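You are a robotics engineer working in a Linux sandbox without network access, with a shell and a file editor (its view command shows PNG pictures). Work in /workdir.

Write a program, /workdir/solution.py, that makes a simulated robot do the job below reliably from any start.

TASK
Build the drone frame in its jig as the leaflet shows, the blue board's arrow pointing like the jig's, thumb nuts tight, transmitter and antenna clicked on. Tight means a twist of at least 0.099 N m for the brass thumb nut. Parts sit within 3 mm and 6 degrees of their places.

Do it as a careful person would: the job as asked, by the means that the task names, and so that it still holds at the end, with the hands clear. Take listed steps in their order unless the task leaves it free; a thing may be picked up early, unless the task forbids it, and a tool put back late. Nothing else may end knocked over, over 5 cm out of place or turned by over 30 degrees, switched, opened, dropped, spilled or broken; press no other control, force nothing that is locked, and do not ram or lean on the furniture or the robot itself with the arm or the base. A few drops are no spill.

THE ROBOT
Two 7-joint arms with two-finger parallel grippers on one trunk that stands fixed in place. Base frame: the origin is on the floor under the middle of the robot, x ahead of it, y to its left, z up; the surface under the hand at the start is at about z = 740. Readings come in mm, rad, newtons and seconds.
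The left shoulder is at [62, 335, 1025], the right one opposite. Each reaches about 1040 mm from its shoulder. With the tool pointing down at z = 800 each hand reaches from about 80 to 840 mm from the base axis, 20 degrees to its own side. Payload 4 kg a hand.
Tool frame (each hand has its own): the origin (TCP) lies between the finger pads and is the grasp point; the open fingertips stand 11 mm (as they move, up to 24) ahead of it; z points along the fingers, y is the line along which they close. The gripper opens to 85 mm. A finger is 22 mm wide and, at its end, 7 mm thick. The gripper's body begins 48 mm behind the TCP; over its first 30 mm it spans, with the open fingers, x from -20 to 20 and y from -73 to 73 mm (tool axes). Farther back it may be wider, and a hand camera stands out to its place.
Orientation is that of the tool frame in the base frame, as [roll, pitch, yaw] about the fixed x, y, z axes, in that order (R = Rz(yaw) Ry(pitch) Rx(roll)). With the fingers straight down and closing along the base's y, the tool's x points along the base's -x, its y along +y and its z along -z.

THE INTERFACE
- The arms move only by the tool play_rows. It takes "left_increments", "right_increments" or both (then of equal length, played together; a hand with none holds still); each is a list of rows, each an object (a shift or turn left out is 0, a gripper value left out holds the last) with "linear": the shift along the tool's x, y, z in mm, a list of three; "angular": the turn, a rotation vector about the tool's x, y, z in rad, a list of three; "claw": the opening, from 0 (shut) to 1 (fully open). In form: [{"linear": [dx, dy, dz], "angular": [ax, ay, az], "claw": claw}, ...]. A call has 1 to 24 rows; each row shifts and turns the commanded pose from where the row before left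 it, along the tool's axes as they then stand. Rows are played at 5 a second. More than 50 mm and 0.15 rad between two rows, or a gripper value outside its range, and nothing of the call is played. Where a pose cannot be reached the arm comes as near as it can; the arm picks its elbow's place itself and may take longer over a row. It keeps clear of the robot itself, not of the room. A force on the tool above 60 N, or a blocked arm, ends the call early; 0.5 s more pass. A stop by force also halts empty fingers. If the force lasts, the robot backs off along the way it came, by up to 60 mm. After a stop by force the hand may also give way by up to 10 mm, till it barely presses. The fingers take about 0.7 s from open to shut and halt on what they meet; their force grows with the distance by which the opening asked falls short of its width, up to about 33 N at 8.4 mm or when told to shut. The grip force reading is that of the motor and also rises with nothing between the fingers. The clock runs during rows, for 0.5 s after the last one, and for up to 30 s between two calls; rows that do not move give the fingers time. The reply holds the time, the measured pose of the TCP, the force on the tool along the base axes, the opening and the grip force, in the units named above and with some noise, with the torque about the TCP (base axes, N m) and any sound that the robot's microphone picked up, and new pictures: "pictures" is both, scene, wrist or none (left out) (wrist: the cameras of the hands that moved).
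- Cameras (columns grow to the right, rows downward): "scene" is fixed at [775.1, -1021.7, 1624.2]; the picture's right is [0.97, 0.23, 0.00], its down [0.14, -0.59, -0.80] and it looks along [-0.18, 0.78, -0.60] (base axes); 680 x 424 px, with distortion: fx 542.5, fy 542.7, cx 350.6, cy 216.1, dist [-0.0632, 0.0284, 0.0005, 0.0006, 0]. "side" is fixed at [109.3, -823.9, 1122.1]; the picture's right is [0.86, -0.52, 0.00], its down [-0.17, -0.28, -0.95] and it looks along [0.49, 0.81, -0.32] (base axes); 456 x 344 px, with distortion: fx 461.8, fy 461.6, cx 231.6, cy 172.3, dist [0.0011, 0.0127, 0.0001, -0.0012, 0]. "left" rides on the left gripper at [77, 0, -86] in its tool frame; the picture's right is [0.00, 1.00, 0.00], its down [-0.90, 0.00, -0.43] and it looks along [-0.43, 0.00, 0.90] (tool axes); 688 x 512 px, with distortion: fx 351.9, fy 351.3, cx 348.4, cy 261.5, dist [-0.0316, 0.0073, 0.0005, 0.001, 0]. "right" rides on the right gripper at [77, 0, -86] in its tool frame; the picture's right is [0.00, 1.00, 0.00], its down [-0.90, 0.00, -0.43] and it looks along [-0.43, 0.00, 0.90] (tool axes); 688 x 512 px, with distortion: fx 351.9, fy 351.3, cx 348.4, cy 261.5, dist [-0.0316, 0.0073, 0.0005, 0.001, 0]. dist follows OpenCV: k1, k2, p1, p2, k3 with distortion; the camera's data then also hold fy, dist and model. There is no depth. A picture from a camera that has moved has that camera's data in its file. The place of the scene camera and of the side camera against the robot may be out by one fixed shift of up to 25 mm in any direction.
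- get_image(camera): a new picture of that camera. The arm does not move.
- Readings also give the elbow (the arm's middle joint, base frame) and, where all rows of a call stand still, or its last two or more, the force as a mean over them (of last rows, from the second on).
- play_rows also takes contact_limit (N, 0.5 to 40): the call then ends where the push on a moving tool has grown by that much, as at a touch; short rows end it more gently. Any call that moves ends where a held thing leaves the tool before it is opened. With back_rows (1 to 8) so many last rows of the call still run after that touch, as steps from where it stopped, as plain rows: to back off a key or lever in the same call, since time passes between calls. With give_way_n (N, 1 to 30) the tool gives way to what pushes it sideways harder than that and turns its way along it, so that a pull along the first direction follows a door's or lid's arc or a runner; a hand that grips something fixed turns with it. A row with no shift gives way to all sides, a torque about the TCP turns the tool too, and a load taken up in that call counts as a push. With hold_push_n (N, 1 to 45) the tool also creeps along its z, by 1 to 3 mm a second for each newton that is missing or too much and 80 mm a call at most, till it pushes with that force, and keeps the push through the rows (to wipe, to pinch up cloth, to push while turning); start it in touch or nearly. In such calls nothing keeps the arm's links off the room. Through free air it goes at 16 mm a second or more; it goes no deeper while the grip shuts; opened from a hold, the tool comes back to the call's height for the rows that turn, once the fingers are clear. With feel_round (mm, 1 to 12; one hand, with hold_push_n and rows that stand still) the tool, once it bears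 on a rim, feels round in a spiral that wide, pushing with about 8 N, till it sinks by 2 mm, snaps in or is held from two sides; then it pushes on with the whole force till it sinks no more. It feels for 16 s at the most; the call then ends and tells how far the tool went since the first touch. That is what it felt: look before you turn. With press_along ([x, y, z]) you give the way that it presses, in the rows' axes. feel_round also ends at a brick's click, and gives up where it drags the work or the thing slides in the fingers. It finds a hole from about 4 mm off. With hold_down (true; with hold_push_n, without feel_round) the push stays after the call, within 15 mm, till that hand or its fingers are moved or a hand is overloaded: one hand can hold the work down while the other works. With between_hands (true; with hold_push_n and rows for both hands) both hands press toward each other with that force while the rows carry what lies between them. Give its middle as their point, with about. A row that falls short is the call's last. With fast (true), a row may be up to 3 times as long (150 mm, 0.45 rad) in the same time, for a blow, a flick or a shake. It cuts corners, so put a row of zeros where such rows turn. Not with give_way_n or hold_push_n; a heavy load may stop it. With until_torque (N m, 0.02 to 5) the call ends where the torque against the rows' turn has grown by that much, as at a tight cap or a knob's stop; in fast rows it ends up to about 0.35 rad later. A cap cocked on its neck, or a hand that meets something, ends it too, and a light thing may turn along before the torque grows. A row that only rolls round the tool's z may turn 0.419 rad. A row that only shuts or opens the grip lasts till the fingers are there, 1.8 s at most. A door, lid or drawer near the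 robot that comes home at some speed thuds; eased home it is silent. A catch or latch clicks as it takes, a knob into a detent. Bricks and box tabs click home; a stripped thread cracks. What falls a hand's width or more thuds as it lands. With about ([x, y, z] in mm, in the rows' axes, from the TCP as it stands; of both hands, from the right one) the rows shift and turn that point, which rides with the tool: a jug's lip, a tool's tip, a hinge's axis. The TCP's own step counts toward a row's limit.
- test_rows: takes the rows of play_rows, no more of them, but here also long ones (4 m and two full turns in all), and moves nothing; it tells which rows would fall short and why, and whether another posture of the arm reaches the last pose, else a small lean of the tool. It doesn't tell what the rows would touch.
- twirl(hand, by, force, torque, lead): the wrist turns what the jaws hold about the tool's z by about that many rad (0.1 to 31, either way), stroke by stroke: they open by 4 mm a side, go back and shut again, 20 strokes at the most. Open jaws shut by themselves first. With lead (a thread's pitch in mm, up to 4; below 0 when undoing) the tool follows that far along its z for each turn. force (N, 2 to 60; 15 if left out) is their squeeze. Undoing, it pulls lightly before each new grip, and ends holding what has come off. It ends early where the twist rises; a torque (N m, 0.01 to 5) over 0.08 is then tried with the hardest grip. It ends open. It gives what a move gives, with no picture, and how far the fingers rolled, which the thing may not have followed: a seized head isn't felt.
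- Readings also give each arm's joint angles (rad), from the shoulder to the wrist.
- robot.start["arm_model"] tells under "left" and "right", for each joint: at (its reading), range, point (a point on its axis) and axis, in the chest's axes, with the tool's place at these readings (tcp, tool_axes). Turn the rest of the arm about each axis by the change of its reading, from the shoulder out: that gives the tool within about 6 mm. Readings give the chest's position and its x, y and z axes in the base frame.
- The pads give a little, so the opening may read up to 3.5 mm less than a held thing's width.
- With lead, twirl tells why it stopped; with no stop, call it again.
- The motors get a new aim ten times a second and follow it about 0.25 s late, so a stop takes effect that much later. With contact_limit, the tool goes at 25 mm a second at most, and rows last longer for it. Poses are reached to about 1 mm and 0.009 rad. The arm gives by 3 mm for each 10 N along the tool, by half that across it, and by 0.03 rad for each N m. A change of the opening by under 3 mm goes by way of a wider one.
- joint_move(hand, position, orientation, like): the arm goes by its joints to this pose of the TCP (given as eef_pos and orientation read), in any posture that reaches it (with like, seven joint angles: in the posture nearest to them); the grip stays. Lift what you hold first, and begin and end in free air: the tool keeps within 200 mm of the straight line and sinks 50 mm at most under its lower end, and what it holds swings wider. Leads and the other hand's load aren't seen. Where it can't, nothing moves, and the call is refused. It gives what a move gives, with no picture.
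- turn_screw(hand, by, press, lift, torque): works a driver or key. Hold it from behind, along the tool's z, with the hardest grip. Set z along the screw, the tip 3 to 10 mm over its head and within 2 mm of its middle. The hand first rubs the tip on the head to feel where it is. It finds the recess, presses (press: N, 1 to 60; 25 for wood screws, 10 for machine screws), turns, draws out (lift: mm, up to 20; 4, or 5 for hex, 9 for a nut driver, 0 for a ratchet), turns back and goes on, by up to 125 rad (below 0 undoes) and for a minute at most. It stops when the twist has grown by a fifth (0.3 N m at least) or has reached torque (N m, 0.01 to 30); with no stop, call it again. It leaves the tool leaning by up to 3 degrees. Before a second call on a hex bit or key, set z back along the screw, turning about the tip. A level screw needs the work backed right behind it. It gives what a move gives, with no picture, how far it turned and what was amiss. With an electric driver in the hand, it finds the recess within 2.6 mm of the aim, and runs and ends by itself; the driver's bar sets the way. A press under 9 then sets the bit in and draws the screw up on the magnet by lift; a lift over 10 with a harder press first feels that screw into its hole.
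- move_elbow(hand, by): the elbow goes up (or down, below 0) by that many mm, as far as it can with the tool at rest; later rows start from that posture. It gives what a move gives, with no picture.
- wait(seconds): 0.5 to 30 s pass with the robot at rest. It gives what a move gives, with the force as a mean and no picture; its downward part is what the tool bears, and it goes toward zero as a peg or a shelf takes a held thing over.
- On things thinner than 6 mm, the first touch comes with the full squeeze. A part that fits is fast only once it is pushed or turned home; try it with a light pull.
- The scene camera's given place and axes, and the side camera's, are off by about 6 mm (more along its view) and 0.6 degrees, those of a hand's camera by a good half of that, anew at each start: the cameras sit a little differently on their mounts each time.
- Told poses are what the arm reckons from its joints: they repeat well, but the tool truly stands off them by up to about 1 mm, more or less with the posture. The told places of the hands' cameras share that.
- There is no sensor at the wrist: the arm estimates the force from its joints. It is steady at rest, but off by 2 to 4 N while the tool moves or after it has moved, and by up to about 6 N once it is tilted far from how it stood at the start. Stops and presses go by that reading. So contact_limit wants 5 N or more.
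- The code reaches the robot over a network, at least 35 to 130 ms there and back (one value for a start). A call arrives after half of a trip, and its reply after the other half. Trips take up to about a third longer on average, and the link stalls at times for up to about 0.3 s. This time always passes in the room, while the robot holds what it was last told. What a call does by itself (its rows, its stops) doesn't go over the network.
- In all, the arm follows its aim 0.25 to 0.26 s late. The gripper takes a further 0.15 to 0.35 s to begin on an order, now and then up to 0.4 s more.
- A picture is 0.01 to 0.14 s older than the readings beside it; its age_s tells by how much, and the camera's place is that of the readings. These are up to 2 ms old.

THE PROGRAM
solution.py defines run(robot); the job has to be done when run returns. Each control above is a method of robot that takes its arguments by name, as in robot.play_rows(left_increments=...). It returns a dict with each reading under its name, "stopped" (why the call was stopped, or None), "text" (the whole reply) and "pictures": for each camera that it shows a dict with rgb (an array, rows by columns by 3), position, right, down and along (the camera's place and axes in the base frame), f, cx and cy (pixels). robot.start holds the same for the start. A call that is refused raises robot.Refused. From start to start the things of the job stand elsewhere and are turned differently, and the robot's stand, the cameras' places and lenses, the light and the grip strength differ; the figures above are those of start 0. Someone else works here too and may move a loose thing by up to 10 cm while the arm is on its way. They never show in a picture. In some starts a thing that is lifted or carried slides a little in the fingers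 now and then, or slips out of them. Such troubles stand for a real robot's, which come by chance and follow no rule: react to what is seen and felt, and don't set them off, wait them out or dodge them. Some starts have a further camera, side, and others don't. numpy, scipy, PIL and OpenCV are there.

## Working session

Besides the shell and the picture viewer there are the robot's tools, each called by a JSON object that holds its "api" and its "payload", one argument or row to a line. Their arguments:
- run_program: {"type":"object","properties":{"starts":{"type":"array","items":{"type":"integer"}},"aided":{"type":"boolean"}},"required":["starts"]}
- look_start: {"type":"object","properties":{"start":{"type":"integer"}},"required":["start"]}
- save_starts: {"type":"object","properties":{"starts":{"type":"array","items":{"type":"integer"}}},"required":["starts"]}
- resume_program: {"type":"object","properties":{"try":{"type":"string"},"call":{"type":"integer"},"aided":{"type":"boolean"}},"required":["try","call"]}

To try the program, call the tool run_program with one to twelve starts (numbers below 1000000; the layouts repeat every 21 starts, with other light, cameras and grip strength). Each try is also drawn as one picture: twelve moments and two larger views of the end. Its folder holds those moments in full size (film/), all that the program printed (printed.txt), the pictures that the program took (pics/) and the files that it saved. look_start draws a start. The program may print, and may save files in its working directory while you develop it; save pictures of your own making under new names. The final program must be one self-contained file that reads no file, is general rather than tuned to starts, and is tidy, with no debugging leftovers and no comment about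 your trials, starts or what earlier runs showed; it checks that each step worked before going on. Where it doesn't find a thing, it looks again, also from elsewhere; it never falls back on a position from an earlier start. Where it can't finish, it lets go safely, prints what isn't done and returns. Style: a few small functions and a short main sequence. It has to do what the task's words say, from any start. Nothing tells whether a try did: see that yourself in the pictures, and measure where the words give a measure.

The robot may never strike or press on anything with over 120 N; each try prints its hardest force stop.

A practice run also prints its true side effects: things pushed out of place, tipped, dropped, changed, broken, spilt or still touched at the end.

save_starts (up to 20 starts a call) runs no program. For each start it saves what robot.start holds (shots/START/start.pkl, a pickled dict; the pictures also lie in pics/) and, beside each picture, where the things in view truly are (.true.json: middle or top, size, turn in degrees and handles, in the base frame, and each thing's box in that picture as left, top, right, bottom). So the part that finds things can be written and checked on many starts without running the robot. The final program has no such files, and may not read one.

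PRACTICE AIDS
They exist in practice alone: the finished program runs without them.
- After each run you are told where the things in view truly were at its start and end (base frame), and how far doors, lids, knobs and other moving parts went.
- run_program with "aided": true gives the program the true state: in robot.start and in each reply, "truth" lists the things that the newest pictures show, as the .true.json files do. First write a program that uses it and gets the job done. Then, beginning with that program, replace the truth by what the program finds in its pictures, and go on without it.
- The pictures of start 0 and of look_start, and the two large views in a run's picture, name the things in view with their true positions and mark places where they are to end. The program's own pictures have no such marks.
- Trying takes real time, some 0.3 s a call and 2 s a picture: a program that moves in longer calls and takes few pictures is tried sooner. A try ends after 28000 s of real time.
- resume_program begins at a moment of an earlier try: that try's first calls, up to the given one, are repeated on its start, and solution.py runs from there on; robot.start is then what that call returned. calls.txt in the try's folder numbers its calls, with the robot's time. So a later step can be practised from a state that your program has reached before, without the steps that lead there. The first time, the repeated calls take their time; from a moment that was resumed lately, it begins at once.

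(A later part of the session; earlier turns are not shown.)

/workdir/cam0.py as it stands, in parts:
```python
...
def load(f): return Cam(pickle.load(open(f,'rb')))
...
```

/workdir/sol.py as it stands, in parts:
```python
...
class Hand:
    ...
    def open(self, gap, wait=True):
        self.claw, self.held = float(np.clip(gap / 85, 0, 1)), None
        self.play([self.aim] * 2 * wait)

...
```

```bash
cd /workdir && cat src/h_handling.py src/i_parting.py src/j_main.py
```

```text
# ---------------------------------------------------------------- handling

# How far above its seat a part first meets what guides it.
ENTRY = {"bottom plate": 6.5, "orange arm": 46.6, "silver arm": 46.6, "middle plate": 41.6, "transmitter": 6.1,
         "red board": 19.2, "blue board": 12.7, "spacer": 39.6, "camera": 30, "top plate": 9.6, "nut": 7.6, "antenna": 5.5}
THREAD, LEAD, TIGHT = 3.8, 0.7, 0.099
ATTEMPTS = 36


def at_rest(bench, part):
    """The part's pose if it stands level, or lies flat on the table or the jig's base."""
    centre, lean = pose(part.shape.middle), np.round(tilt(part.pose) / np.pi * 2) * np.pi / 2
    spin = unit(np.cross(Z, part.pose[:3, 2])) * (lean - tilt(part.pose))
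    place = nudged(part.pose @ centre, np.r_[0, 0, 0, spin]) @ inverse(centre)
    floor = TABLE + 9 * (clearance(np.array([(*part.middle[:2], TABLE + 4)]), [bench.jig])[0] < 0)
    return raised(place, floor - lowest(part.shape, place)) if lean else place


def locate(bench, part, views):
    """Refines a loose part's pose in close pictures, trusting the last one most; in doubt, it rests level."""
    for view in views[:-1]:
        view.error.expect(0.05 + 0.4 * min(norm(difference(view.tool, views[-1].tool)[3:]), 1), 0.0003, pose())
    height, toppled, results = 1.5 * len(views), tilt(part.pose) > np.pi / 4, []
    guesses = [(part.pose, height, 2 / part.shape.radius, 0), (at_rest(bench, part), *((0.5, 0.02) if toppled else (height, 1e-3)), 0.03)]
    if part.kind == "nut":
        guesses += [(place @ part.shape.flip, height, lean, bonus - 0.02) for place, height, lean, bonus in guesses]
    for place, height, lean, bonus in guesses:
        part.expect((3, 3, height), (lean, lean, 0.08), place)
        results.append((refit(part, views, bench.things) + bonus, part.pose))
    part.pose = max(results, key=lambda result: result[0])[1]
    if part.kind != "spacer":
        part.pose = oriented(part, views, part.near(bench.things)).pose
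    score = likeness(part, views[-1:], bench.things)
    trace("located", part, score, [result[0] for result in results])
    if score < 0.25:
        raise Failed(f"the {part.kind} is not where it was")


def pick(bench, part, seats):
    """Looks at the part from above and from close by, and takes it. Tells the plan that it went by."""
    plan, views = best_plan(bench, part, seats), []
    try:
        for _ in range(6):
            hand, near = bench.use(plan.hand), part.pose @ plan.grip.pose @ pose(-35 * Z)
            views = [view for view in views if view.hand is hand]
            hand.open(plan.grip.width + 11 if views else 85, wait=False)
            hand.travel(near if views else vantage(hand, part, near))
            if len(views) > 1 and norm(difference(near, views[-1].tool) * (1, 1, 1, 30, 30, 30)) < 25:
                grasp(hand, part, plan.grip)
                return plan
            views.append(hand.look())
            locate(bench, part, views)
            plan = best_plan(bench, part, seats, plan, views)
        raise Failed(f"no grip on the {part.kind} is found")
    finally:
        bench.tried.append((plan.hand, part.pose @ plan.grip.pose))


def grasp(hand, part, grip):
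    """Shuts the fingers on the part; thin parts are taken as deep as what they lie on allows."""
    hand.move(raised(part.pose @ grip.pose, 7), within=0.6)
    deeper = 2.0 * (grip.low < 1)
    if hand.lower(7 + deeper) - deeper > 2.5 - 1.2 * min(grip.low, 0):
        raise Failed(f"the fingers do not get round the {part.kind}")
    hand.open(0)
    if abs(hand.gap - grip.width + 1) > 3:
        raise Failed(f"the fingers missed the {part.kind}")
    slip = (inverse(part.pose @ grip.pose) @ hand.tool)[:3, 3] * (1, 0, 1)
    hand.held, hand.hold, hand.source = part, inverse(grip.pose @ pose(slip)), part.pose
    trace("grasped", slip)


def measure_held(hand, view):
    """Refines where the part sits in the fingers; if that is far from where it was, it has slid."""
    part, results = hand.held, []
    for shift, pitch, bonus in (((0.5, 0.3, 0.6), 0.005, 0.04), ((2, 0.3, 4), 0.1, 0)):
        part.expect(shift, (0.01, pitch, 0.015), view.tool @ hand.hold, view.tool[:3, :3])
        results.append((refit(part, [view]) + bonus, part.pose))
    score, part.pose = max(results, key=lambda result: result[0])
    trace("held", difference(inverse(view.tool) @ part.pose, hand.hold), [result[0] for result in results])
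    hand.hold = inverse(view.tool) @ part.pose
    return score


def lay_down(bench, hand, place):
    part = hand.held
    hand.travel(raised(place, 18) @ inverse(hand.hold))
    measure_held(hand, hand.look())
    hand.move(raised(place, 8) @ inverse(hand.hold))
    hand.lower(12)
    let_go(hand)
    part.pose, bench.tried = place, []


def let_go(hand):
    hand.open(hand.gap + 9)
    hand.move(raised(hand.aim, 45))


def line_up(bench, hand, seat):
    """Brings the held part just over its guides, going by pictures that show both."""
    part = hand.held
    hand.travel(raised(bench.frame @ seat, ENTRY[part.kind] + 10) @ inverse(hand.hold))
    for count in range(4):
        view = hand.look()
        bench.measure(view)
        if measure_held(hand, view) < 0.2:
            raise Failed(f"the {part.kind} sits awry in the fingers")
        goal = raised(bench.frame @ seat, ENTRY[part.kind] + 2.5)
        off = norm(difference(goal, part.pose)[:3])
        trace("off", difference(goal, part.pose))
        hand.move(goal @ inverse(hand.hold), within=0.25 if count else None)
        if count and off < 2.5:
            return


def guides_of(bench, part):
    """The seat on whose guides the part already is, if any."""
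    return bench.seat_of(part, ENTRY[part.kind] - 2, 0.3)


def true_up(bench, hand, seat):
    """Sets the held part straight over its seat, at about the height it has."""
    goal = bench.frame @ seat
    hand.move(raised(goal, hand.held.pose[2, 3] - goal[2, 3] + 0.5) @ inverse(hand.hold))


def push_home(bench, hand, seat):
    """Lowers the held part along its guides, and rubs it round where it sticks. A nut goes down to its thread."""
    part, goal = hand.held, raised(bench.frame @ seat, THREAD * (hand.held.kind == "nut"))
    hand.heard = ""
    for push in (9, 14, 20, None):
        hand.lower(max(part.pose[2, 3] - goal[2, 3], 0) + 2, 8)
        trace("short", part.kind, part.pose[2, 3] - goal[2, 3], difference(goal, part.pose))
        if "snap" in hand.heard if part.kind in CLICKING else part.pose[2, 3] - goal[2, 3] < 1.2:
            return True
        if push:
            hand.feel_in(push, 3)
            true_up(bench, hand, seat)
    return False


def tighten(hand, seat):
    """Starts the held nut, and runs it down its thread until the twist is well over what counts as tight."""
    hand.held = None
    hand.call("twirl", by=2, lead=LEAD)
    hand.move(upright(apply(seat, Z * (THREAD + 3 + fingertip(16))), attitude(hand.aim)[3]), within=0.4)
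    for _ in range(6):
        hand.call("twirl", by=31, lead=LEAD, torque=1.5 * TIGHT)
        why = hand.reply["text"].partition("stopped:")[2]
        trace("twirled", why)
        if hand.gap < 18:
            break
        if "rose to the torque" in why or any(float(twist) > 1.1 * TIGHT for twist in re.findall(r"about (\S+) N m", why)):
            return
    raise Failed("a nut does not get tight")


def seated(bench, hand, part, seat):
    """Tells whether a new picture shows the part in its seat, and the right way round."""
    view = hand.look()
    bench.measure(view)
    part.expect((0.7, 0.7, 1), 0.015, bench.frame @ seat)
    score = refit(part, [view], bench.things)
    part.pose = oriented(part, [view], part.near(bench.things)).pose
    trace("seated", part.kind, difference(part.pose, bench.frame @ seat), score)
    return score > 0.35 and bench.seat_of(part) is not None


def insert(bench, hand, seat):
    part = hand.held
    for again in (False, True):
        if again or guides_of(bench, part) is None:
            line_up(bench, hand, seat)
        else:
            true_up(bench, hand, seat)
        if push_home(bench, hand, seat):
            break
    else:
        raise Failed(f"the {part.kind} does not go on")
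    if part.kind == "nut":
        tighten(hand, bench.frame @ seat)
    let_go(hand)
    if not (part.kind in FASTENED or seated(bench, hand, part, seat)):
        raise Failed(f"the {part.kind} does not sit right")
    trace("fastened", part.kind in FASTENED and seated(bench, hand, part, seat))
    bench.file(part, bench.built, seat)


# ---------------------------------------------------------------- parting plates that stick together

PRESS, PULL, STROKE = 38, 27, 50


def examine(bench, plate, top):
    """Looks at the two plates from both sides. Tells whether the top plate's pad touches the middle plate."""
    spot = (plate.middle + top.middle) / 2
    hand = bench.use(min(bench.hands, key=lambda hand: norm(hand.shoulder - spot)))
    hand.open(85, wait=False)
    views = [hand.look_at(spot + (30, y, 0), 230) for y in (-50, 50)]
    for part in (plate, top):
        part.expect((7, 7, 1), (0.01, 0.01, 0.1))
        refit(part, views)
        locate(bench, part, views)
    trace("EXP", "pair", inverse(plate.pose) @ top.pose)
    return clearance(top.skin[top.shape.skin[:, 2] > 3], [plate]).min() < 2.2


def line_of_pull(plate, top):
    """A pin and a spot on the top plate, in the middle plate's frame, by which the two come apart soon and without twisting.

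    The finger on the spot needs level ground, clear of the middle plate, and some more of it ahead, as it creeps.
    """
    def inside(solid, points, frame=pose(), margin=0):
        return plan_distance(solid[None], *np.moveaxis(apply(inverse(frame), points), -1, 0)[:2]) < margin

    place, (body, pad), base = inverse(plate.pose) @ top.pose, top.shape.solids, plate.shape.solids[0]
    grid, pins = apply(place, list(product(range(-50, 51, 2), range(-26, 27, 2), (3,)))), np.c_[CORNERS * PIN, [2] * 4]
    lines = np.array(list(product(pins, grid[~inside(base, grid, margin=3)])))
    starts, spots = lines[:, :1], lines[:, 1:]
    ways, shared = unit((spots - starts) * (1, 1, 0)), grid[inside(base, grid, margin=5)]
    ahead, aside = np.array(list(product((-7, -5, -3, 0, 2, 4, 7, 11, 16), (-7, 0, 7)))).T[..., None]
    ground = spots + ahead * ways + aside * np.cross(Z, ways)
    uneven = inside(base, ground) | ~inside(body, ground, place) | (inside(pad, ground, place) != inside(pad, spots, place))
    exits = (base[2:4] - np.sign(ways[..., :2]) * shared[inside(pad, shared, place, 3), :2]) / (np.abs(ways[..., :2]) + 1e-6)
    costs = (20 * uneven.mean(1) + exits.min(2).max(1, initial=0) / 25
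             + (np.cross(ways, shared.mean(0) - starts)[:, 0, 2] / 12) ** 2
             + np.maximum(62 - norm(spots - starts)[:, 0], 0) + np.maximum(16 - norm(spots - 15 * ways - pins).min(1), 0))
    trace("EXP", "line", lines[costs.argmin(), :, :2].round(), costs.min(), uneven.mean(1)[costs.argmin()], exits.min(2).max(1)[costs.argmin()])
    return lines[costs.argmin()]


def pulling_stance(bench, pin, spot):
    """The hand that hooks the pin with one of its open fingers and its pose; the hand that presses on the spot and its pose."""
    way = unit((spot - pin) * (1, 1, 0))
    puller, holder = sorted(bench.hands, key=lambda hand: hand.shoulder @ way)
    yaw = np.arctan2(way[1], way[0])
    hook = upright(pin - 36 * way + (7 + fingertip(85)) * Z, yaw - np.sign(way[1]) * np.pi / 2)
    return puller, hook, holder, pose(spot, Z * yaw) @ pad_pose(0, 1, 0.25)


def pulling_place(bench, hand, top):
    """A pose for the held plate on bare table, with the line of pull running from hand to hand and room to slide along it."""
    plate, grip, line = hand.held, inverse(hand.hold), line_of_pull(hand.held, top)
    way, others = unit((line[1] - line[0]) * (1, 1, 0)), [thing for thing in bench.things if thing not in (plate, top)]
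    pair = np.vstack([apply(inverse(plate.pose), top.skin), plate.shape.skin])
    load = np.vstack([pair[k::7] - 12 * k * way for k in range(7)] + [pair[::2]])
    yaws = np.add.outer(CROSSWISE, (-0.25, 0, 0.25)).ravel() - np.arctan2(way[1], way[0])
    choices = []
    for x, y, yaw in product(range(280, 600, 20), range(-260, 261, 20), yaws):
        place = pose((x, y, TABLE + 1), Z * yaw) @ pose(-line[1] * (1, 1, 0))
        puller, hook, holder, press = pulling_stance(bench, *apply(place, line))
        end = pose(place[:3, :3] @ way * -85) @ hook
        cost = hand.strain(place @ grip) + max(puller.strain(hook), puller.strain(end)) + holder.strain(press)
        choices.append((cost, place, [(place @ grip, hand.gap + 9), (press, 0), (hook, 82), (end, 82)]))
    for (cost, place, tools), room in sorted(product(choices, (25, 14, 6)), key=lambda pair: pair[0][0] - pair[1] / 12):
        if cost < 90 and vacant(bench, apply(place, load), tools, others, room):
            trace("EXP", "place", place, room, cost)
            return place
    raise Failed("there is no room to pull the plates apart")


def draw(puller, holder, way, slack):
    """Keeps up the pull, in small steps, until the stroke is done or something lets go; then eases it off."""
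    def tug(force, rows):
        apart = (holder.tool - puller.tool)[:3, 3] - start
        shift = 0.4 * (apart + way * ((puller.force - slack - apart) @ way - force))
        puller.play([pose(shift) @ puller.aim] * rows, contact_limit=40)
        holder.note(puller.reply)
        trace("tug", apart @ way, puller.force - slack, holder.force, apart - way * (apart @ way), holder.tool[:3, 3])
        return apart @ way, (puller.force - slack) @ way

    start, most = (holder.tool - puller.tool)[:3, 3], 0
    for _ in range(400):
        span, pull = tug(PULL, 8)
        most = max(most, pull)
        if span > STROKE + pull - PULL or pull < most - PULL / 2 or puller.reply["stopped"]:
            break
    for _ in range(8):
        tug(0, 2)


def pull_apart(bench, plate, top):
    """One hand holds the top plate down while the other draws the middle plate off it, by one stroke."""
    puller, hook, holder, press = pulling_stance(bench, *apply(plate.pose, line_of_pull(plate, top)))
    way = unit((press - hook)[:3, 3] * (1, 1, 0))
    bench.use(puller).open(85, wait=False)
    puller.travel(raised(hook, 30))
    puller.move(raised(hook, 16), within=0.7)
    if puller.lower(16) > 4:
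        raise Failed("the finger does not get behind the pin")
    try:
        holder.open(0, wait=False)
        holder.travel(pose(50 * way + 60 * Z) @ press)
        holder.move(raised(press, 6), within=0.7)
        holder.lower(10)
        holder.play([holder.aim] * 12, hold_push_n=PRESS, press_along=(-holder.aim[2, :3]).tolist(), hold_down=True)
        draw(puller, holder, way, puller.force)
    finally:
        for hand, start, part, away in ((holder, press, top, 30), (puller, hook, plate, 2)):
            part.pose = pose((hand.tool - start)[:3, 3] * (1, 1, 0)) @ part.pose
            hand.play(hand.line(pose(away * way + 60 * Z) @ hand.aim, 10), contact_limit=40)
            hand.aim = hand.tool


def part_plates(bench, plate, top):
    """Where the top plate's pad sticks to the middle plate, carries both to a free place and slides them some way apart."""
    hand, before = pick(bench, plate, []).hand, inverse(plate.pose) @ top.pose
    lay_down(bench, hand, pulling_place(bench, hand, top))
    top.pose = plate.pose @ before
    if examine(bench, plate, top):
        pull_apart(bench, plate, top)
        for part in (plate, top):
            bench.file(part, bench.astray)


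# ---------------------------------------------------------------- the job

def free_hands(bench):
    """Gets the hands empty and clear. A part that is on its guides stays there."""
    for hand in bench.hands:
        if hand.held and guides_of(bench, hand.held) is None:
            hand.lower(min(hand.held.skin[:, 2].min() - TABLE - 90, 0), 15)
            lay_down(bench, hand, free_place(bench, hand))
        hand.retreat()


def advance(bench):
    """Builds in the leaflet's next part, or does what must come first: frees it, moves one away, sets it upright or nearer."""
    kind, seat = bench.todo[0]
    trace("step", bench, kind)
    if all(part.kind != kind for part in bench.loose):
        return bench.find(kind, [bench.frame @ seat])
    wanted = min((part for part in bench.loose if part.kind == kind), key=lambda part: norm(part.middle - bench.jig.middle))
    for other in wanted.near(bench.loose, 0):
        with bench.handling(wanted, other):
            if (kind, other.kind) == ("middle plate", "top plate") and examine(bench, wanted, other):
                return part_plates(bench, wanted, other)
    part = in_the_way(bench) or lying_on(bench, wanted) or wanted
    guided = guides_of(bench, part)
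    with bench.handling(part):
        plan = pick(bench, part, [] if part is not wanted else ways_round(kind, seat) if guided is None else [guided])
        if plan.seat is None:
            return lay_down(bench, plan.hand, free_place(bench, plan.hand))
        return insert(bench, plan.hand, plan.seat)


def build(bench):
    """Works through the leaflet. After a trouble it frees the hands, finds the part again and goes on."""
    attempts, last = Counter(), "it makes no headway"
    while bench.todo:
        attempts[len(bench.todo)] += 1
        if attempts[len(bench.todo)] > ATTEMPTS:
            raise Lost(last)
        try:
            if not bench.fixed:
                bench.get_ready()
            elif bench.astray:
                free_hands(bench)
                bench.find_again(bench.astray[0])
            else:
                advance(bench)
        except Failed as trouble:
            trace("TROUBLE", trouble)
            last = str(trouble)


def run(robot):
    bench = Bench(robot)
    try:
        build(bench)
        print("The frame is built.")
    except Lost as trouble:
        print(f"Not finished: {trouble}. Still to fit:", ", ".join(kind for kind, _ in bench.todo))
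    for _ in range(3):
        with suppress(Failed):
            free_hands(bench)
            bench.use(None)
            break
```

```bash
cd /workdir && cat lg tr ex at pc | head -120; cat dev.py
```

```text
#!/usr/bin/env python
# lg RUN [t0 [t1]] ; env V=0 events only, 1 + notable plays, 2 all
import sys,os,re
a=float(sys.argv[2]) if len(sys.argv)>2 else 0; b=float(sys.argv[3]) if len(sys.argv)>3 else 1e9
V=int(os.environ.get('V',1)); W=int(os.environ.get('W',190)); G=os.environ.get('G')
import glob
for l in open(glob.glob(f'/workdir/runs/*{sys.argv[1]}')[-1]+'/log.txt' if '_' in sys.argv[1] else sorted(glob.glob(f'/workdir/runs/*_start{sys.argv[1]}'))[-1]+'/log.txt'):
    w=l.split()
    try: t=float(w[0])
    except: continue
    if not a<=t<=b or w[1] in('candidate','found'): continue
    if G and not re.search(G,l): continue
    if w[1]=='.' and not G:
        notable='{' in l or 'stopped' in l
        if V<1 or (V<2 and not notable): continue
    if V<2 and not G and w[1] in('measured','plan'): continue
    if not os.environ.get('Q'): l=re.sub(r" q\[[^]]*\]","",l)
    if V<2: l=re.sub(r" e\([^)]*\)","",l)
    l=re.sub(r"stopped in row (\d+) \((left|right) hand\): the force on the tool changed.*tool got",r"TOUCH\1",l)
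    l=l.replace("'contact_limit'","cl").replace("'hold_push_n'","hp").replace("'feel_round'","fr").replace('tool went since the first touch','went')
    print(re.sub(' +',' ',l.strip())[:W])
#!/bin/bash
# tr NNN: troubles per try, with step
for d in runs/$1_start*; do echo -n "== ${d#*start}: "; awk '$2=="STEP"{s=$3} $2=="TROUBLE"{t=$1; $1="";$2=""; m=$0; sub(/^ +(the |a )?/,"",m); sub(/ out of the fingers/,"",m); m=substr(m,1,48); if(m==p) printf ",%d",t; else printf "; s%s %s @%d",s,m,t; p=m} END{print " | end " $1 " s" s}' $d/log.txt; done
#!/bin/bash
for d in runs/$1_start*; do echo == $d; grep -E "EXP|TROUBLE" $d/log.txt | sed -E 's/ q\[[^]]*\]//; s/, /,/g; s/\.0([],])/\1/g; s/EXP //; s/^ +//' | cut -c1-${W:-130}; done
#!/usr/bin/env python
# at RUN:TIME[:k] ... : the (k-th) last picture up to that time, cropped about the jig/part (H=half width px)
from off import *
import sys,os
ims=[]
for a in sys.argv[1:]:
    run,t,*k=a.split(':')
    if '_' not in run: run=sorted(glob.glob(f'/workdir/runs/*_start{run}'))[-1].split('/')[-1]
    n=0; part=None; fresh=False
    for l in open(f'/workdir/runs/{run}/log.txt'):
        w=l.split()
        try: tt=float(w[0])
        except: continue
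        if tt>float(t)+.05: break
        if '# picture' in l: n=int(w[-1]); fresh=False
        if w[1] in('again','located','DROP') and '<' in l: part=parse(l); fresh=w[1]!='DROP'
    v=views(run,[n-int(k[0] if k else 0)])[0]; H=float(os.environ.get('H',0))
    c=part.middle if part else None
    ims.append(overlay(v,[part] if fresh and not os.environ.get('NO') else [],centre=c,half=H*350/norm(v.camera[:3,3]-c) if H else None,size=int(os.environ.get('S',400))))
grid(ims,int(os.environ.get('N',3)))
#!/usr/bin/env python
# pc RUN x,y,z half n1 n2 ... : crops of pictures about a point (half in mm); env S size, N columns
from off import *
import sys,os
run=sys.argv[1]; c=np.array(eval(sys.argv[2]),float); H=float(sys.argv[3]); ims=[]
for n in sys.argv[4:]:
    v=views(run,[int(n)])[0]; im=overlay(v,[],centre=c,half=H*350/norm(v.camera[:3,3]-c) if H else None,size=int(os.environ.get('S',300))); cv2.putText(im,n,(3,14),0,.5,(0,255,255)); ims.append(im)
grid(ims,int(os.environ.get('N',4)))


import pickle as _pk, time as _time, sys as _sys
_LOG = []
_N = [0, 0.0]
def _fmt(a):
    if isinstance(a, Thing):
        return f"<{a.kind} {_fmt(a.pose)}>"
    if isinstance(a, np.ndarray) and a.shape == (4, 4):
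        if a[2, 2] < -0.2:
            t = attitude(a); return f"[{t[0]:.2f} {t[1]:.2f} {t[2]:.2f} y{np.degrees(t[3]):.1f} l{np.degrees(t[4]):.1f},{np.degrees(t[5]):.1f}]"
        l = swing(Z, a[:3, 2]); b = turn(-l) @ a
        return f"[{a[0,3]:.2f} {a[1,3]:.2f} {a[2,3]:.2f} y{np.degrees(np.arctan2(b[1,0],b[0,0])):.1f} t{np.degrees(l[0]):.1f},{np.degrees(l[1]):.1f}]"
    if isinstance(a, np.ndarray) and a.shape == (6,):
        return "(" + " ".join(f"{v:.2f}" for v in np.r_[a[:3], np.degrees(a[3:])]) + ")"
    if isinstance(a, np.ndarray):
        return str(np.round(a, 2).tolist())
    if isinstance(a, (float, np.floating)):
        return f"{a:.2f}"
    if isinstance(a, (list, tuple)):
        return "[" + ", ".join(_fmt(v) for v in a) + "]"
    return str(a)
def trace(what, *args):
    if what == "play":
        h, n, o = args; r = h.reply; _N[1] = r["time"]
        extra = {k: v for k, v in r.items() if not k.startswith(("left_", "right_", "chest", "left joints allow", "right joints allow")) and k not in ("text", "time", "pictures", "truth", "stopped")}
        o = {k: v for k, v in o.items() if k != "press_along"}
        line = f"   . {h.side[0]} {n} {o or ''} {_fmt(h.tool)} e{_fmt(difference(h.tool, h.aim))} g{h.gap} F{h.force.tolist()} q{np.round(h.joints,1).tolist()} {r['stopped'] or ''} {extra or ''}"
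    elif what == "picture":
        h, p = args; _N[0] += 1
        with open(f"v{_N[0]:03d}.pkl", "wb") as f:
            q = dict(p); q["rgb"] = cv2.imencode(".png", p["rgb"])[1]
            _pk.dump(dict(picture=q, side=h.side, gap=h.gap, tool=h.tool, mount=h.mount, mounting=h.mounting.pose, grey=getattr(h, 'grey', None)), f)
        line = f"   # picture {_N[0]}"
    elif what == "step":
        b, kind = args; n = len(b.built)
        pack = lambda ts: [(t.kind, t.pose, t.seat) for t in ts]
        _pk.dump(dict(time=_N[1], pic=_N[0], home=b.home, **dict(zip(['origin'], _N[2:])), fixed=pack(b.fixed), built=pack(b.built), loose=pack(b.loose),
                      hands=[{k: getattr(h, k) for k in ("aim", "claw", "fence", "edge", "mount", "grey", "shoulder", "sense", "rest")} | dict(mounting=h.mounting.pose) for h in b.hands]), open(f"s{_N[1]:06.1f}.pkl", "wb"))
        import os, shutil
        if not os.path.exists(f"state{n:02d}.pkl"):
            shutil.copy(f"s{_N[1]:06.1f}.pkl", f"state{n:02d}.pkl")
        line = f"STEP {n} {kind} cpu {_time.process_time():.0f}"
    else:
        line = what + " " + " ".join(_fmt(a) for a in args)
    with open("log.txt", "a") as f:
        f.write(f"{_N[1]:7.1f} {line}\n")


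def resume_bench(robot, run, n):
    import glob
    d = _pk.load(open(f"/workdir/runs/{run}/state{n:02d}.pkl" if isinstance(n, int) else [f for f in sorted(glob.glob(f"/workdir/runs/{run}/s[0-9]*.pkl")) if float(f[-10:-4]) <= n][-1], "rb")); b = Bench.__new__(Bench); b.hands = []
    for side, s in zip(("left", "right"), d["hands"]):
        h = Hand.__new__(Hand); h.edge = 690 if side == "left" else 440; h.__dict__.update(s); h.robot, h.side, h.held, h.hold, h.heard, h.stuck, h.posture = robot, side, None, None, "", False, np.array([0, .4, 0, 1.4, 0, 1.4, 0])
        h.mounting = Guess(s["mounting"], 1e-4, 1e-6); b.hands.append(h)
        if robot:
            h.note(robot.start if "left_eef_pos" in robot.start else robot.wait(seconds=0.5)); h.aim = h.tool
    def thing(k, p, seat):
        t = Thing(k, p); t.seat = seat; return t
    b.fixed, b.built, b.loose = ([thing(*a) for a in d[k]] for k in ("fixed", "built", "loose"))
    b.jig, b.home, b.views, b.astray, b.tried = b.fixed[0], d["home"], [], [], []
    _N[2:] = [d.get("origin", run)]
    b.surveyed = [thing(*a) for a in _pk.load(open(f"/workdir/runs/{_N[2]}/state00.pkl", "rb"))["loose"]]
    for i in [*range(1, 10), *range(13, 22)] if _N[2] < '039' else range(1, 19):
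        v = _pk.load(open(f"/workdir/runs/{_N[2]}/v{i:03d}.pkl", "rb")); p = v["picture"]; p["rgb"] = cv2.imdecode(p["rgb"], 1)
        h = b.hands[v["side"] == "right"]; g = getattr(h, "gap", 85), getattr(h, "tool", h.aim); h.gap, h.tool = v["gap"], v.get("tool", camera_pose(p) @ inverse(h.mount)); b.views.append(View(h, p)); h.gap, h.tool = g
    return b
```

```bash
cd /workdir && ./tr 039 | cut -c1-900; ./ex 039 | grep -A60 169 | head -90
```

```text
== 169: ; s5 orange arm has left its seat @2818; s5 middle plate does not go on @2993; s7 red board does not go on @3212; s14 top plate is not where it was @3554,3616; s14 spacer has left its seat @3665; s13 spacer is not where it was @3708; s13 fingers do not get round the spacer @3740,3771; s13 fingers missed the spacer @3803; s13 fingers do not get round the spacer @3839,3869,3900; s13 fingers missed the spacer @3933; s13 fingers do not get round the spacer @3967,3999,4030,4061,4093,4122,4158; s14 top plate does not go on @4362; s14 top plate is not where it was @4446; s14 top plate does not sit right @4509,4578,4641; s14 top plate is not where it was @4713; s14 top plate does not go on @4897; s14 top plate is not where it was @4965; s14 spacer has left its seat @5002 | end 5044.5 s14
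== 170: ; s0 fingers do not get round the transmitter @160; s4 silver arm is not where it was @359; s13 camera does not go on @1777,1955 | end 2997.3 s19
== 173: ; s5 top plate is not where it was @1310; s8 blue board is not where it was @1563 | end 2891.9 s19
== 175: ; s2 orange arm is not where it was @243; s2 orange arm slipped @282; s4 silver arm does not sit right @444; s5 middle plate slipped @1824,1999; s8 blue board slipped @2132; s17 fingers do not get round the nut @2931,2958,2983; s17 nut slipped @3012 | end 3570.5 s19
== 178: ; s1 orange arm slipped @186; s4 silver arm does not sit right @366; s13 fingers missed the camera @1074; s15 fingers do not get round the nut @1197 | end 2272.8 s19
== 180: ; s1 orange arm is not where it was @203 | end 1757.2 s19
== 184: ; s2 orange arm is not where it was @241 | end 2693.5 s19
== 185: ; s4 silver arm is not where it was @280 | end 2134.6 s19
== 186: ; s5 middle plate slipped @741 | end 883.7 s5
== 188: ; s0 nut is not where it was @154; s5 middle plate slipped @424 | end 2472.7 s19
== runs/039_start169
402.9 pair [32.64 9.60 -1.64 y-101.5 t0,-0.1]
417.2 line [[15,-15],[38,43]] 2.71 0.00 53.01
417.2 place [380.30 -33.97 741.00 y21.0 t0,0] 6 0.89
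453.7 pair [32.75 9.65 -1.12 y-101.6 t0.2,-0.5]
453.7 line [[15,-15],[38,43]] 2.69 0.00 52.98
1125.4 pair [45.65 18.48 -1.12 y57.3 t0.3,-0.4]
1140.2 line [[15,-15],[78,38]] 2.24 0.00 55.97
1140.2 place [338.44 184.18 741.00 y35.0 t0,0] 25 0.82
1165.8 pair [45.64 18.38 -1.17 y57.3 t0.2,-0.3]
1165.8 line [[15,-15],[77,38]] 2.24 0.00 55.98
1584.0 pair [53.62 17.27 -1.03 y46.9 t0.2,-0.4]
1598.0 line [[15,-15],[83,37]] 2.13 0.00 52.82
1598.0 place [337.48 179.97 741.00 y37.8 t0,0] 25 0.86
1617.4 pair [53.60 17.27 -1.00 y46.9 t0.2,-0.5]
1617.4 line [[15,-15],[87,33]] 2.16 0.00 54.00
2110.4 pair [63.32 13.35 -1.00 y33.0 t0.1,-0.5]
2126.0 line [[15,-15],[93,31]] 1.94 0.00 48.39
2126.0 place [376.15 -67.29 741.00 y45.1 t0,0] 25 1.30
2151.9 pair [63.30 13.36 -1.24 y33.0 t0.2,-0.5]
2151.9 line [[15,-15],[94,28]] 1.95 0.00 48.72
2685.4 pair [90.68 21.21 -0.34 y-152.0 t1.5,-1.8]
2703.1 line [[-15,-15],[89,16]] 0.83 0.00 20.67
2703.1 place [409.74 30.27 741.00 y73.4 t0,0] 14 0.66
2731.9 pair [90.78 20.70 2.09 y-152.2 t1.9,-2.7]
2738.7 pair [90.85 20.72 2.11 y-152.2 t2,-2.6]
2818.6 TROUBLE a orange arm has left its seat
2993.5 TROUBLE the middle plate does not go on
3212.4 TROUBLE the red board does not go on
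3554.9 TROUBLE the top plate is not where it was
3616.3 TROUBLE the top plate is not where it was
3665.4 TROUBLE a spacer has left its seat
3708.1 TROUBLE the spacer is not where it was
3740.7 TROUBLE the fingers do not get round the spacer
3771.9 TROUBLE the fingers do not get round the spacer
3803.6 TROUBLE the fingers missed the spacer
3839.2 TROUBLE the fingers do not get round the spacer
3869.2 TROUBLE the fingers do not get round the spacer
3900.7 TROUBLE the fingers do not get round the spacer
3933.4 TROUBLE the fingers missed the spacer
3967.4 TROUBLE the fingers do not get round the spacer
3999.2 TROUBLE the fingers do not get round the spacer
4030.6 TROUBLE the fingers do not get round the spacer
4061.6 TROUBLE the fingers do not get round the spacer
4093.0 TROUBLE the fingers do not get round the spacer
4122.6 TROUBLE the fingers do not get round the spacer
4158.8 TROUBLE the fingers do not get round the spacer
4362.0 TROUBLE the top plate does not go on
4446.6 TROUBLE the top plate is not where it was
4509.7 TROUBLE the top plate does not sit right
4578.0 TROUBLE the top plate does not sit right
4641.9 TROUBLE the top plate does not sit right
4713.4 TROUBLE the top plate is not where it was
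4897.7 TROUBLE the top plate does not go on
4965.9 TROUBLE the top plate is not where it was
5002.4 TROUBLE a spacer has left its seat
== runs/039_start170
160.4 TROUBLE the fingers do not get round the transmitter
359.8 TROUBLE the silver arm is not where it was
460.9 pair [-53.90 -22.18 -1.46 y71.5 t-0,-0]
476.0 line [[-15,15],[-80,-49]] 3.38 0.04 46.19
--
1372.5 pair [63.91 -47.24 -5.78 y169.4 t4.2,0.1]
1372.5 line [[15,15],[55,-40]] 0.25 0.00 6.18
1453.2 pair [55.38 -106.23 -0.12 y151.4 t0,0]
1563.7 TROUBLE the blue board is not where it was
== runs/039_start175
243.2 TROUBLE the orange arm is not where it was
282.3 TROUBLE the orange arm slipped out of the fingers
444.7 TROUBLE the silver arm does not sit right
503.8 pair [39.71 5.57 -1.21 y-84.9 t0,-0]
517.5 line [[15,-15],[48,43]] 4.51 0.04 59.66
517.5 place [344.70 85.88 741.00 y15.5 t0,0] 25 0.87
537.6 pair [39.75 5.53 -1.11 y-84.9 t0,-0]
537.6 line [[15,-15],[48,42]] 4.52 0.04 60.08
816.5 pair [44.84 11.69 -1.17 y-90.1 t0,0]
830.3 line [[15,-15],[57,46]] 4.63 0.04 53.65
830.3 place [382.22 177.68 741.00 y19.9 t0,0] 25 0.46
848.0 pair [44.82 11.64 -1.19 y-90.1 t0,-0]
848.0 line [[15,-15],[57,46]] 4.67 0.04 53.86
1418.0 pair [59.55 11.56 -0.31 y-90.5 t0,0]
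1432.4 line [[15,-15],[72,47]] 6.30 0.04 57.15
1432.4 place [378.56 184.77 741.00 y27.7 t0,0] 25 0.50
1449.5 pair [59.42 11.54 -0.25 y-90.5 t0,0]
1449.5 line [[15,-15],[72,47]] 6.32 0.04 57.06
1806.7 pair [94.01 4.21 0.44 y77.0 t-0.4,-1.9]
1820.4 line [[-15,-15],[90,-3]] 0.43 0.00 10.68
1820.4 place [404.97 136.96 741.00 y69.1 t0,0] 25 0.30
1824.2 TROUBLE the middle plate slipped out of the fingers
1853.9 pair [94.19 4.17 0.41 y77.0 t-0.3,-1.8]
```

```bash
cd /workdir && V=0 W=170 ./lg 039_start169 2660 3130 | grep -v tug | head -120
```

```text
2661.7 # picture 111
2661.7 again [<middle plate [366.38 -129.50 741.34 y49.5 t1.1,-0.1]>]
2668.9 # picture 112
2671.4 # picture 113
2673.9 # picture 114
2676.4 # picture 115
2676.4 again [<top plate [409.22 -46.87 742.68 y-102.5 t3.2,-0.5]>]
2676.4 STEP 5 middle plate cpu 148
2682.1 # picture 116
2685.4 # picture 117
2685.4 located <middle plate [366.50 -129.46 741.35 y49.5 t1.0,-0.2]> 0.63 [0.71, 0.71]
2685.4 located <top plate [409.24 -46.73 742.61 y-102.5 t3.4,-0.2]> 0.89 [0.90, 0.64]
2685.4 EXP pair [90.68 21.21 -0.34 y-152.0 t1.5,-1.8]
2690.8 # picture 118
2690.8 located <middle plate [366.75 -129.50 741.41 y49.5 t0.9,-0.3]> 0.63 [0.63, 0.62]
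2694.6 # picture 119
2694.6 located <middle plate [366.52 -129.48 741.57 y49.5 t0.9,-0.2]> 0.68 [0.67, 0.61]
2703.1 grasped [0.03, -0.0, -0.36]
2703.1 EXP line [[-15.0, -15.0], [89.0, 16.0]] 0.83 0.00 20.67
2703.1 EXP place [409.74 30.27 741.00 y73.4 t0.0,0.0] 14 0.66
2715.6 # picture 120
2715.6 held (-0.25 -0.06 -0.61 0.14 0.09 0.04) [0.57, 0.55]
2729.4 # picture 121
2731.9 # picture 122
2731.9 located <middle plate [409.32 30.65 740.49 y73.7 t0.1,0.0]> 0.63 [0.65, 0.67]
2731.9 located <top plate [414.93 123.59 742.73 y-78.5 t3.2,1.1]> 0.82 [0.85, 0.61]
2731.9 EXP pair [90.78 20.70 2.09 y-152.2 t1.9,-2.7]
2731.9 STEP 5 middle plate cpu 162
2736.1 # picture 123
2738.7 # picture 124
2738.7 located <middle plate [409.37 30.77 740.35 y73.7 t0.1,0.0]> 0.67 [0.70, 0.71]
2738.7 located <top plate [414.96 123.78 742.61 y-78.5 t3.1,1.2]> 0.80 [0.83, 0.62]
2738.7 EXP pair [90.85 20.72 2.11 y-152.2 t2.0,-2.6]
2743.9 # picture 125
2743.9 located <middle plate [409.63 30.67 741.03 y73.5 t0.9,-0.1]> 0.65 [0.65, 0.64]
2747.2 # picture 126
2747.2 located <middle plate [409.31 30.82 741.39 y73.5 t1.1,0.0]> 0.69 [0.69, 0.61]
2753.8 grasped [-0.19, 0.0, -0.41]
2761.1 # picture 127
2761.1 held (-0.47 0.02 -0.58 -0.07 0.16 -0.08) [0.52, 0.49]
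2761.1 off (0.00 0.04 -7.96 0.10 -0.06 -0.55)
2763.4 # picture 128
2763.4 held (0.11 0.00 0.19 0.05 0.76 -0.05) [0.51, 0.51]
2763.4 off (0.77 -0.00 0.07 0.86 -0.01 0.10)
2769.5 short middle plate 38.33 (0.11 -1.75 -38.33 -0.21 0.04 -0.13)
2786.2 short middle plate 34.28 (-0.20 -3.04 -34.28 -0.38 -0.03 0.38)
2797.1 short middle plate 34.21 (0.06 -3.20 -34.21 -0.50 0.04 0.04)
2816.7 short middle plate 33.43 (-0.45 -3.85 -33.43 -0.21 -0.02 -0.53)
2818.6 # picture 129
2818.6 TROUBLE a orange arm has left its seat
2825.7 # picture 130
2825.7 held (1.85 -0.05 2.03 -0.02 11.57 0.27) [0.14, 0.53]
2841.8 # picture 131
2844.4 # picture 132
2846.9 # picture 133
2849.7 # picture 134
2849.7 again [<orange arm [608.94 -91.86 766.28 y-38.7 t-0.1,0.2]>]
2855.5 # picture 135
2858.0 # picture 136
2860.6 # picture 137
2862.9 # picture 138
2862.9 again [<middle plate [369.84 -75.87 741.50 y-134.8 t-1.1,0.5]>]
2862.9 STEP 5 middle plate cpu 174
2869.7 # picture 139
2869.7 located <middle plate [369.87 -75.60 741.73 y-134.5 t-0.1,0.0]> 0.64 [0.65, 0.66]
2873.1 # picture 140
2873.1 located <middle plate [369.88 -75.87 741.59 y-135.0 t-1.1,0.3]> 0.63 [0.65, 0.62]
2879.9 grasped [-0.07, -0.0, -1.04]
2884.0 # picture 141
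2884.0 held (-0.26 -0.04 -0.69 0.18 -0.26 -0.09) [0.64, 0.61]
2884.0 off (0.48 1.34 -8.46 0.09 -0.06 -0.04)
2886.3 # picture 142
2886.3 held (-0.05 -0.01 -0.14 0.04 -0.40 0.02) [0.64, 0.60]
2886.3 off (0.49 -0.06 -0.30 0.50 -0.09 0.09)
2897.1 short middle plate 25.20 (-0.06 -2.45 -25.20 -0.25 0.11 -0.07)
2909.6 short middle plate 18.88 (-0.17 -5.11 -18.88 -0.36 0.28 -0.53)
2929.2 short middle plate 18.36 (1.30 -5.24 -18.36 -0.42 0.40 0.74)
2941.6 short middle plate 18.31 (0.16 -5.25 -18.31 -0.25 0.29 0.33)
2943.7 # picture 143
2943.7 held (-4.28 0.32 -3.18 -0.05 -20.08 -0.95) [0.19, 0.27]
2943.7 off (-0.71 5.01 -10.72 20.10 0.00 -1.28)
2946.4 # picture 144
2946.4 held (1.47 -0.05 -4.35 0.05 -3.14 0.04) [0.43, 0.63]
2946.4 off (0.05 -0.93 -4.45 3.30 -0.26 -0.06)
2954.6 # picture 145
2954.6 held (-0.08 0.02 -0.18 -0.04 -0.50 -0.06) [0.66, 0.64]
2954.6 off (-0.14 0.30 -0.27 0.64 -0.03 -0.09)
2957.8 short middle plate 41.59 (-0.33 -0.29 -41.59 0.03 -0.06 -0.09)
2970.2 short middle plate 31.73 (-0.12 -0.56 -31.73 0.32 -0.06 -0.09)
2977.2 short middle plate 26.85 (-0.30 -0.40 -26.85 0.44 0.30 -0.10)
2993.5 short middle plate 17.16 (-0.47 -0.34 -17.16 0.55 0.30 0.13)
2993.5 TROUBLE the middle plate does not go on
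3000.7 # picture 146
3003.1 # picture 147
3005.6 # picture 148
3008.0 # picture 149
3008.0 again [<middle plate [589.29 -49.97 792.79 y-89.7 t-5.1,-0.1]>]
3008.0 STEP 5 middle plate cpu 181
3019.0 # picture 150
3019.0 located <middle plate [588.89 -49.36 792.23 y-89.6 t-4.9,-0.7]> 0.62 [0.61, 0.45]
3023.5 # picture 151
3023.5 located <middle plate [588.88 -49.55 792.20 y-89.6 t-5.1,-0.5]> 0.64 [0.64, 0.37]
3030.4 grasped [0.2, 0.0, -0.26]
3035.0 short middle plate 0.73 (-0.02 -0.67 -0.73 0.03 0.26 -0.02)
3038.3 # picture 152
3038.3 seated middle plate (0.38 0.27 1.86 -0.45 -1.95 0.40) 0.58
3038.3 fastened False
3038.3 STEP 6 transmitter cpu 184
3042.8 # picture 153
3042.8 located <transmitter [730.99 369.71 739.29 y69.1 t-0.0,-0.0]> 0.68 [0.68, 0.71]
3046.8 # picture 154
3046.8 located <transmitter [731.08 369.49 739.39 y69.1 t-0.0,0.0]> 0.70 [0.69, 0.72]
3054.0 grasped [-0.11, -0.0, -0.62]
3061.7 # picture 155
3061.7 held (-0.28 -0.00 -0.17 0.01 0.05 -0.14) [0.62, 0.59]
3061.7 off (0.70 -0.63 -6.88 -0.23 0.19 0.09)
3064.0 # picture 156
3064.0 held (-0.01 0.00 0.03 0.05 0.08 -0.04) [0.72, 0.68]
3064.0 off (0.22 -0.25 0.18 -0.18 0.25 0.02)
3070.0 short transmitter -0.38 (-0.48 0.04 0.38 0.01 0.05 -0.00)
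```

```bash
cd /workdir && ls shots | tr '\n' ' '; python - <<'E'
import json,glob
for s in range(21):
    fs=glob.glob(f'/workdir/shots/{s}/pics/*scene*.true.json')
    if not fs: continue
    d=json.load(open(fs[0]))
    L=d if isinstance(d,list) else d.get('things',d)
    out=[]
    for t in L:
        if 'plate' in t['name'] and 'bottom' not in t['name']:
            out.append({k:v for k,v in t.items() if k not in('box','handles')})
    print(s,str(out)[:330])
E
```

```text
0 1 10 11 12 13 14 15 16 17 18 19 2 21 22 23 24 25 3 4 42 5 6 7 8 9 0 [{'name': 'middle plate', 'centre': [455.0, 264.0, 751.0], 'size': [158.0, 56.0, 22.0], 'yaw': 174.0, 'tilt': 0, 'foot_top_z': [740.0, 762.0]}, {'name': 'top plate', 'centre': [673.0, 354.0, 754.0], 'size': [104.0, 56.0, 4.0], 'yaw': -92.0, 'tilt': 0, 'foot_top_z': [752.0, 756.0]}]
1 [{'name': 'middle plate', 'centre': [633.0, 220.0, 765.0], 'size': [158.0, 56.0, 22.0], 'yaw': 23.0, 'tilt': 1, 'foot_top_z': [753.0, 777.0]}, {'name': 'top plate', 'centre': [659.0, 242.0, 754.0], 'size': [104.0, 56.0, 4.0], 'yaw': -78.0, 'tilt': 0, 'foot_top_z': [752.0, 756.0]}]
2 [{'name': 'middle plate', 'centre': [677.0, 335.0, 764.0], 'size': [158.0, 56.0, 22.0], 'yaw': -163.0, 'tilt': 1, 'foot_top_z': [753.0, 776.0]}, {'name': 'top plate', 'centre': [722.0, 372.0, 754.0], 'size': [104.0, 56.0, 4.0], 'yaw': -91.0, 'tilt': 0, 'foot_top_z': [752.0, 756.0]}]
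3 [{'name': 'middle plate', 'centre': [394.0, 369.0, 751.0], 'size': [158.0, 56.0, 22.0], 'yaw': -99.0, 'tilt': 0, 'foot_top_z': [740.0, 762.0]}, {'name': 'top plate', 'centre': [721.0, 332.0, 754.0], 'size': [104.0, 56.0, 4.0], 'yaw': -97.0, 'tilt': 0, 'foot_top_z': [752.0, 756.0]}]
4 [{'name': 'middle plate', 'centre': [511.0, 206.0, 763.0], 'size': [158.0, 56.0, 22.0], 'yaw': 100.0, 'tilt': 0, 'foot_top_z': [752.0, 774.0]}, {'name': 'top plate', 'centre': [672.0, 200.0, 754.0], 'size': [104.0, 56.0, 4.0], 'yaw': -91.0, 'tilt': 0, 'foot_top_z': [752.0, 756.0]}]
5 [{'name': 'middle plate', 'centre': [716.0, 281.0, 765.0], 'size': [158.0, 56.0, 22.0], 'yaw': 104.0, 'tilt': 0, 'foot_top_z': [753.0, 777.0]}, {'name': 'top plate', 'centre': [716.0, 330.0, 754.0], 'size': [104.0, 56.0, 4.0], 'yaw': -89.0, 'tilt': 0, 'foot_top_z': [752.0, 756.0]}]
6 [{'name': 'middle plate', 'centre': [546.0, 167.0, 763.0], 'size': [158.0, 56.0, 22.0], 'yaw': 102.0, 'tilt': 0, 'foot_top_z': [752.0, 775.0]}, {'name': 'top plate', 'centre': [672.0, 145.0, 754.0], 'size': [104.0, 56.0, 4.0], 'yaw': -90.0, 'tilt': 0, 'foot_top_z': [752.0, 756.0]}]
7 [{'name': 'middle plate', 'centre': [724.0, 339.0, 764.0], 'size': [158.0, 56.0, 22.0], 'yaw': -18.0, 'tilt': 0, 'foot_top_z': [753.0, 776.0]}, {'name': 'top plate', 'centre': [764.0, 332.0, 754.0], 'size': [104.0, 56.0, 4.0], 'yaw': -103.0, 'tilt': 0, 'foot_top_z': [752.0, 756.0]}]
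8 [{'name': 'middle plate', 'centre': [641.0, 379.0, 765.0], 'size': [158.0, 56.0, 22.0], 'yaw': 26.0, 'tilt': 1, 'foot_top_z': [752.0, 777.0]}, {'name': 'top plate', 'centre': [694.0, 333.0, 754.0], 'size': [104.0, 56.0, 4.0], 'yaw': -110.0, 'tilt': 0, 'foot_top_z': [752.0, 756.0]}]
9 [{'name': 'middle plate', 'centre': [731.0, 417.0, 758.0], 'size': [158.0, 56.0, 22.0], 'yaw': 177.0, 'tilt': 16, 'foot_top_z': [740.0, 777.0]}, {'name': 'top plate', 'centre': [650.0, 341.0, 754.0], 'size': [104.0, 56.0, 4.0], 'yaw': -89.0, 'tilt': 0, 'foot_top_z': [752.0, 756.0]}]
10 [{'name': 'middle plate', 'centre': [585.0, 260.0, 765.0], 'size': [158.0, 56.0, 22.0], 'yaw': -164.0, 'tilt': 1, 'foot_top_z': [753.0, 777.0]}, {'name': 'top plate', 'centre': [599.0, 308.0, 754.0], 'size': [104.0, 56.0, 4.0], 'yaw': -81.0, 'tilt': 0, 'foot_top_z': [752.0, 756.0]}]
11 [{'name': 'middle plate', 'centre': [498.0, 64.0, 757.0], 'size': [158.0, 56.0, 22.0], 'yaw': -102.0, 'tilt': 7, 'foot_top_z': [740.0, 774.0]}, {'name': 'top plate', 'centre': [696.0, 345.0, 754.0], 'size': [104.0, 56.0, 4.0], 'yaw': -74.0, 'tilt': 0, 'foot_top_z': [752.0, 756.0]}]
12 [{'name': 'middle plate', 'centre': [719.0, 130.0, 764.0], 'size': [158.0, 56.0, 22.0], 'yaw': 132.0, 'tilt': 5, 'foot_top_z': [749.0, 780.0]}, {'name': 'top plate', 'centre': [752.0, 189.0, 754.0], 'size': [104.0, 56.0, 4.0], 'yaw': -86.0, 'tilt': 0, 'foot_top_z': [752.0, 756.0]}]
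13 [{'name': 'middle plate', 'centre': [647.0, 249.0, 763.0], 'size': [158.0, 56.0, 22.0], 'yaw': -103.0, 'tilt': 2, 'foot_top_z': [749.0, 777.0]}, {'name': 'top plate', 'centre': [725.0, 291.0, 754.0], 'size': [104.0, 56.0, 4.0], 'yaw': -89.0, 'tilt': 0, 'foot_top_z': [752.0, 756.0]}]
14 [{'name': 'middle plate', 'centre': [676.0, 388.0, 762.0], 'size': [158.0, 56.0, 22.0], 'yaw': 76.0, 'tilt': 1, 'foot_top_z': [749.0, 775.0]}, {'name': 'top plate', 'centre': [753.0, 288.0, 754.0], 'size': [104.0, 56.0, 4.0], 'yaw': -85.0, 'tilt': 0, 'foot_top_z': [752.0, 756.0]}]
15 [{'name': 'middle plate', 'centre': [507.0, 39.0, 757.0], 'size': [158.0, 56.0, 22.0], 'yaw': -90.0, 'tilt': 12, 'foot_top_z': [740.0, 773.0]}, {'name': 'top plate', 'centre': [734.0, 294.0, 754.0], 'size': [104.0, 56.0, 4.0], 'yaw': -79.0, 'tilt': 0, 'foot_top_z': [752.0, 756.0]}]
16 [{'name': 'middle plate', 'centre': [592.0, 265.0, 765.0], 'size': [158.0, 56.0, 22.0], 'yaw': -86.0, 'tilt': 0, 'foot_top_z': [753.0, 776.0]}, {'name': 'top plate', 'centre': [607.0, 250.0, 754.0], 'size': [104.0, 56.0, 4.0], 'yaw': -79.0, 'tilt': 0, 'foot_top_z': [752.0, 756.0]}]
17 [{'name': 'middle plate', 'centre': [676.0, 174.0, 765.0], 'size': [158.0, 56.0, 22.0], 'yaw': -34.0, 'tilt': 1, 'foot_top_z': [753.0, 777.0]}, {'name': 'top plate', 'centre': [677.0, 218.0, 754.0], 'size': [104.0, 56.0, 4.0], 'yaw': -85.0, 'tilt': 0, 'foot_top_z': [752.0, 756.0]}]
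18 [{'name': 'middle plate', 'centre': [761.0, 112.0, 765.0], 'size': [158.0, 56.0, 22.0], 'yaw': 98.0, 'tilt': 1, 'foot_top_z': [753.0, 777.0]}, {'name': 'top plate', 'centre': [747.0, 156.0, 754.0], 'size': [104.0, 56.0, 4.0], 'yaw': -94.0, 'tilt': 0, 'foot_top_z': [752.0, 756.0]}]
19 [{'name': 'middle plate', 'centre': [683.0, 186.0, 764.0], 'size': [158.0, 56.0, 22.0], 'yaw': -134.0, 'tilt': 3, 'foot_top_z': [749.0, 778.0]}, {'name': 'top plate', 'centre': [732.0, 249.0, 756.0], 'size': [104.0, 56.0, 4.0], 'yaw': -87.0, 'tilt': 4, 'foot_top_z': [750.0, 762.0]}]
```

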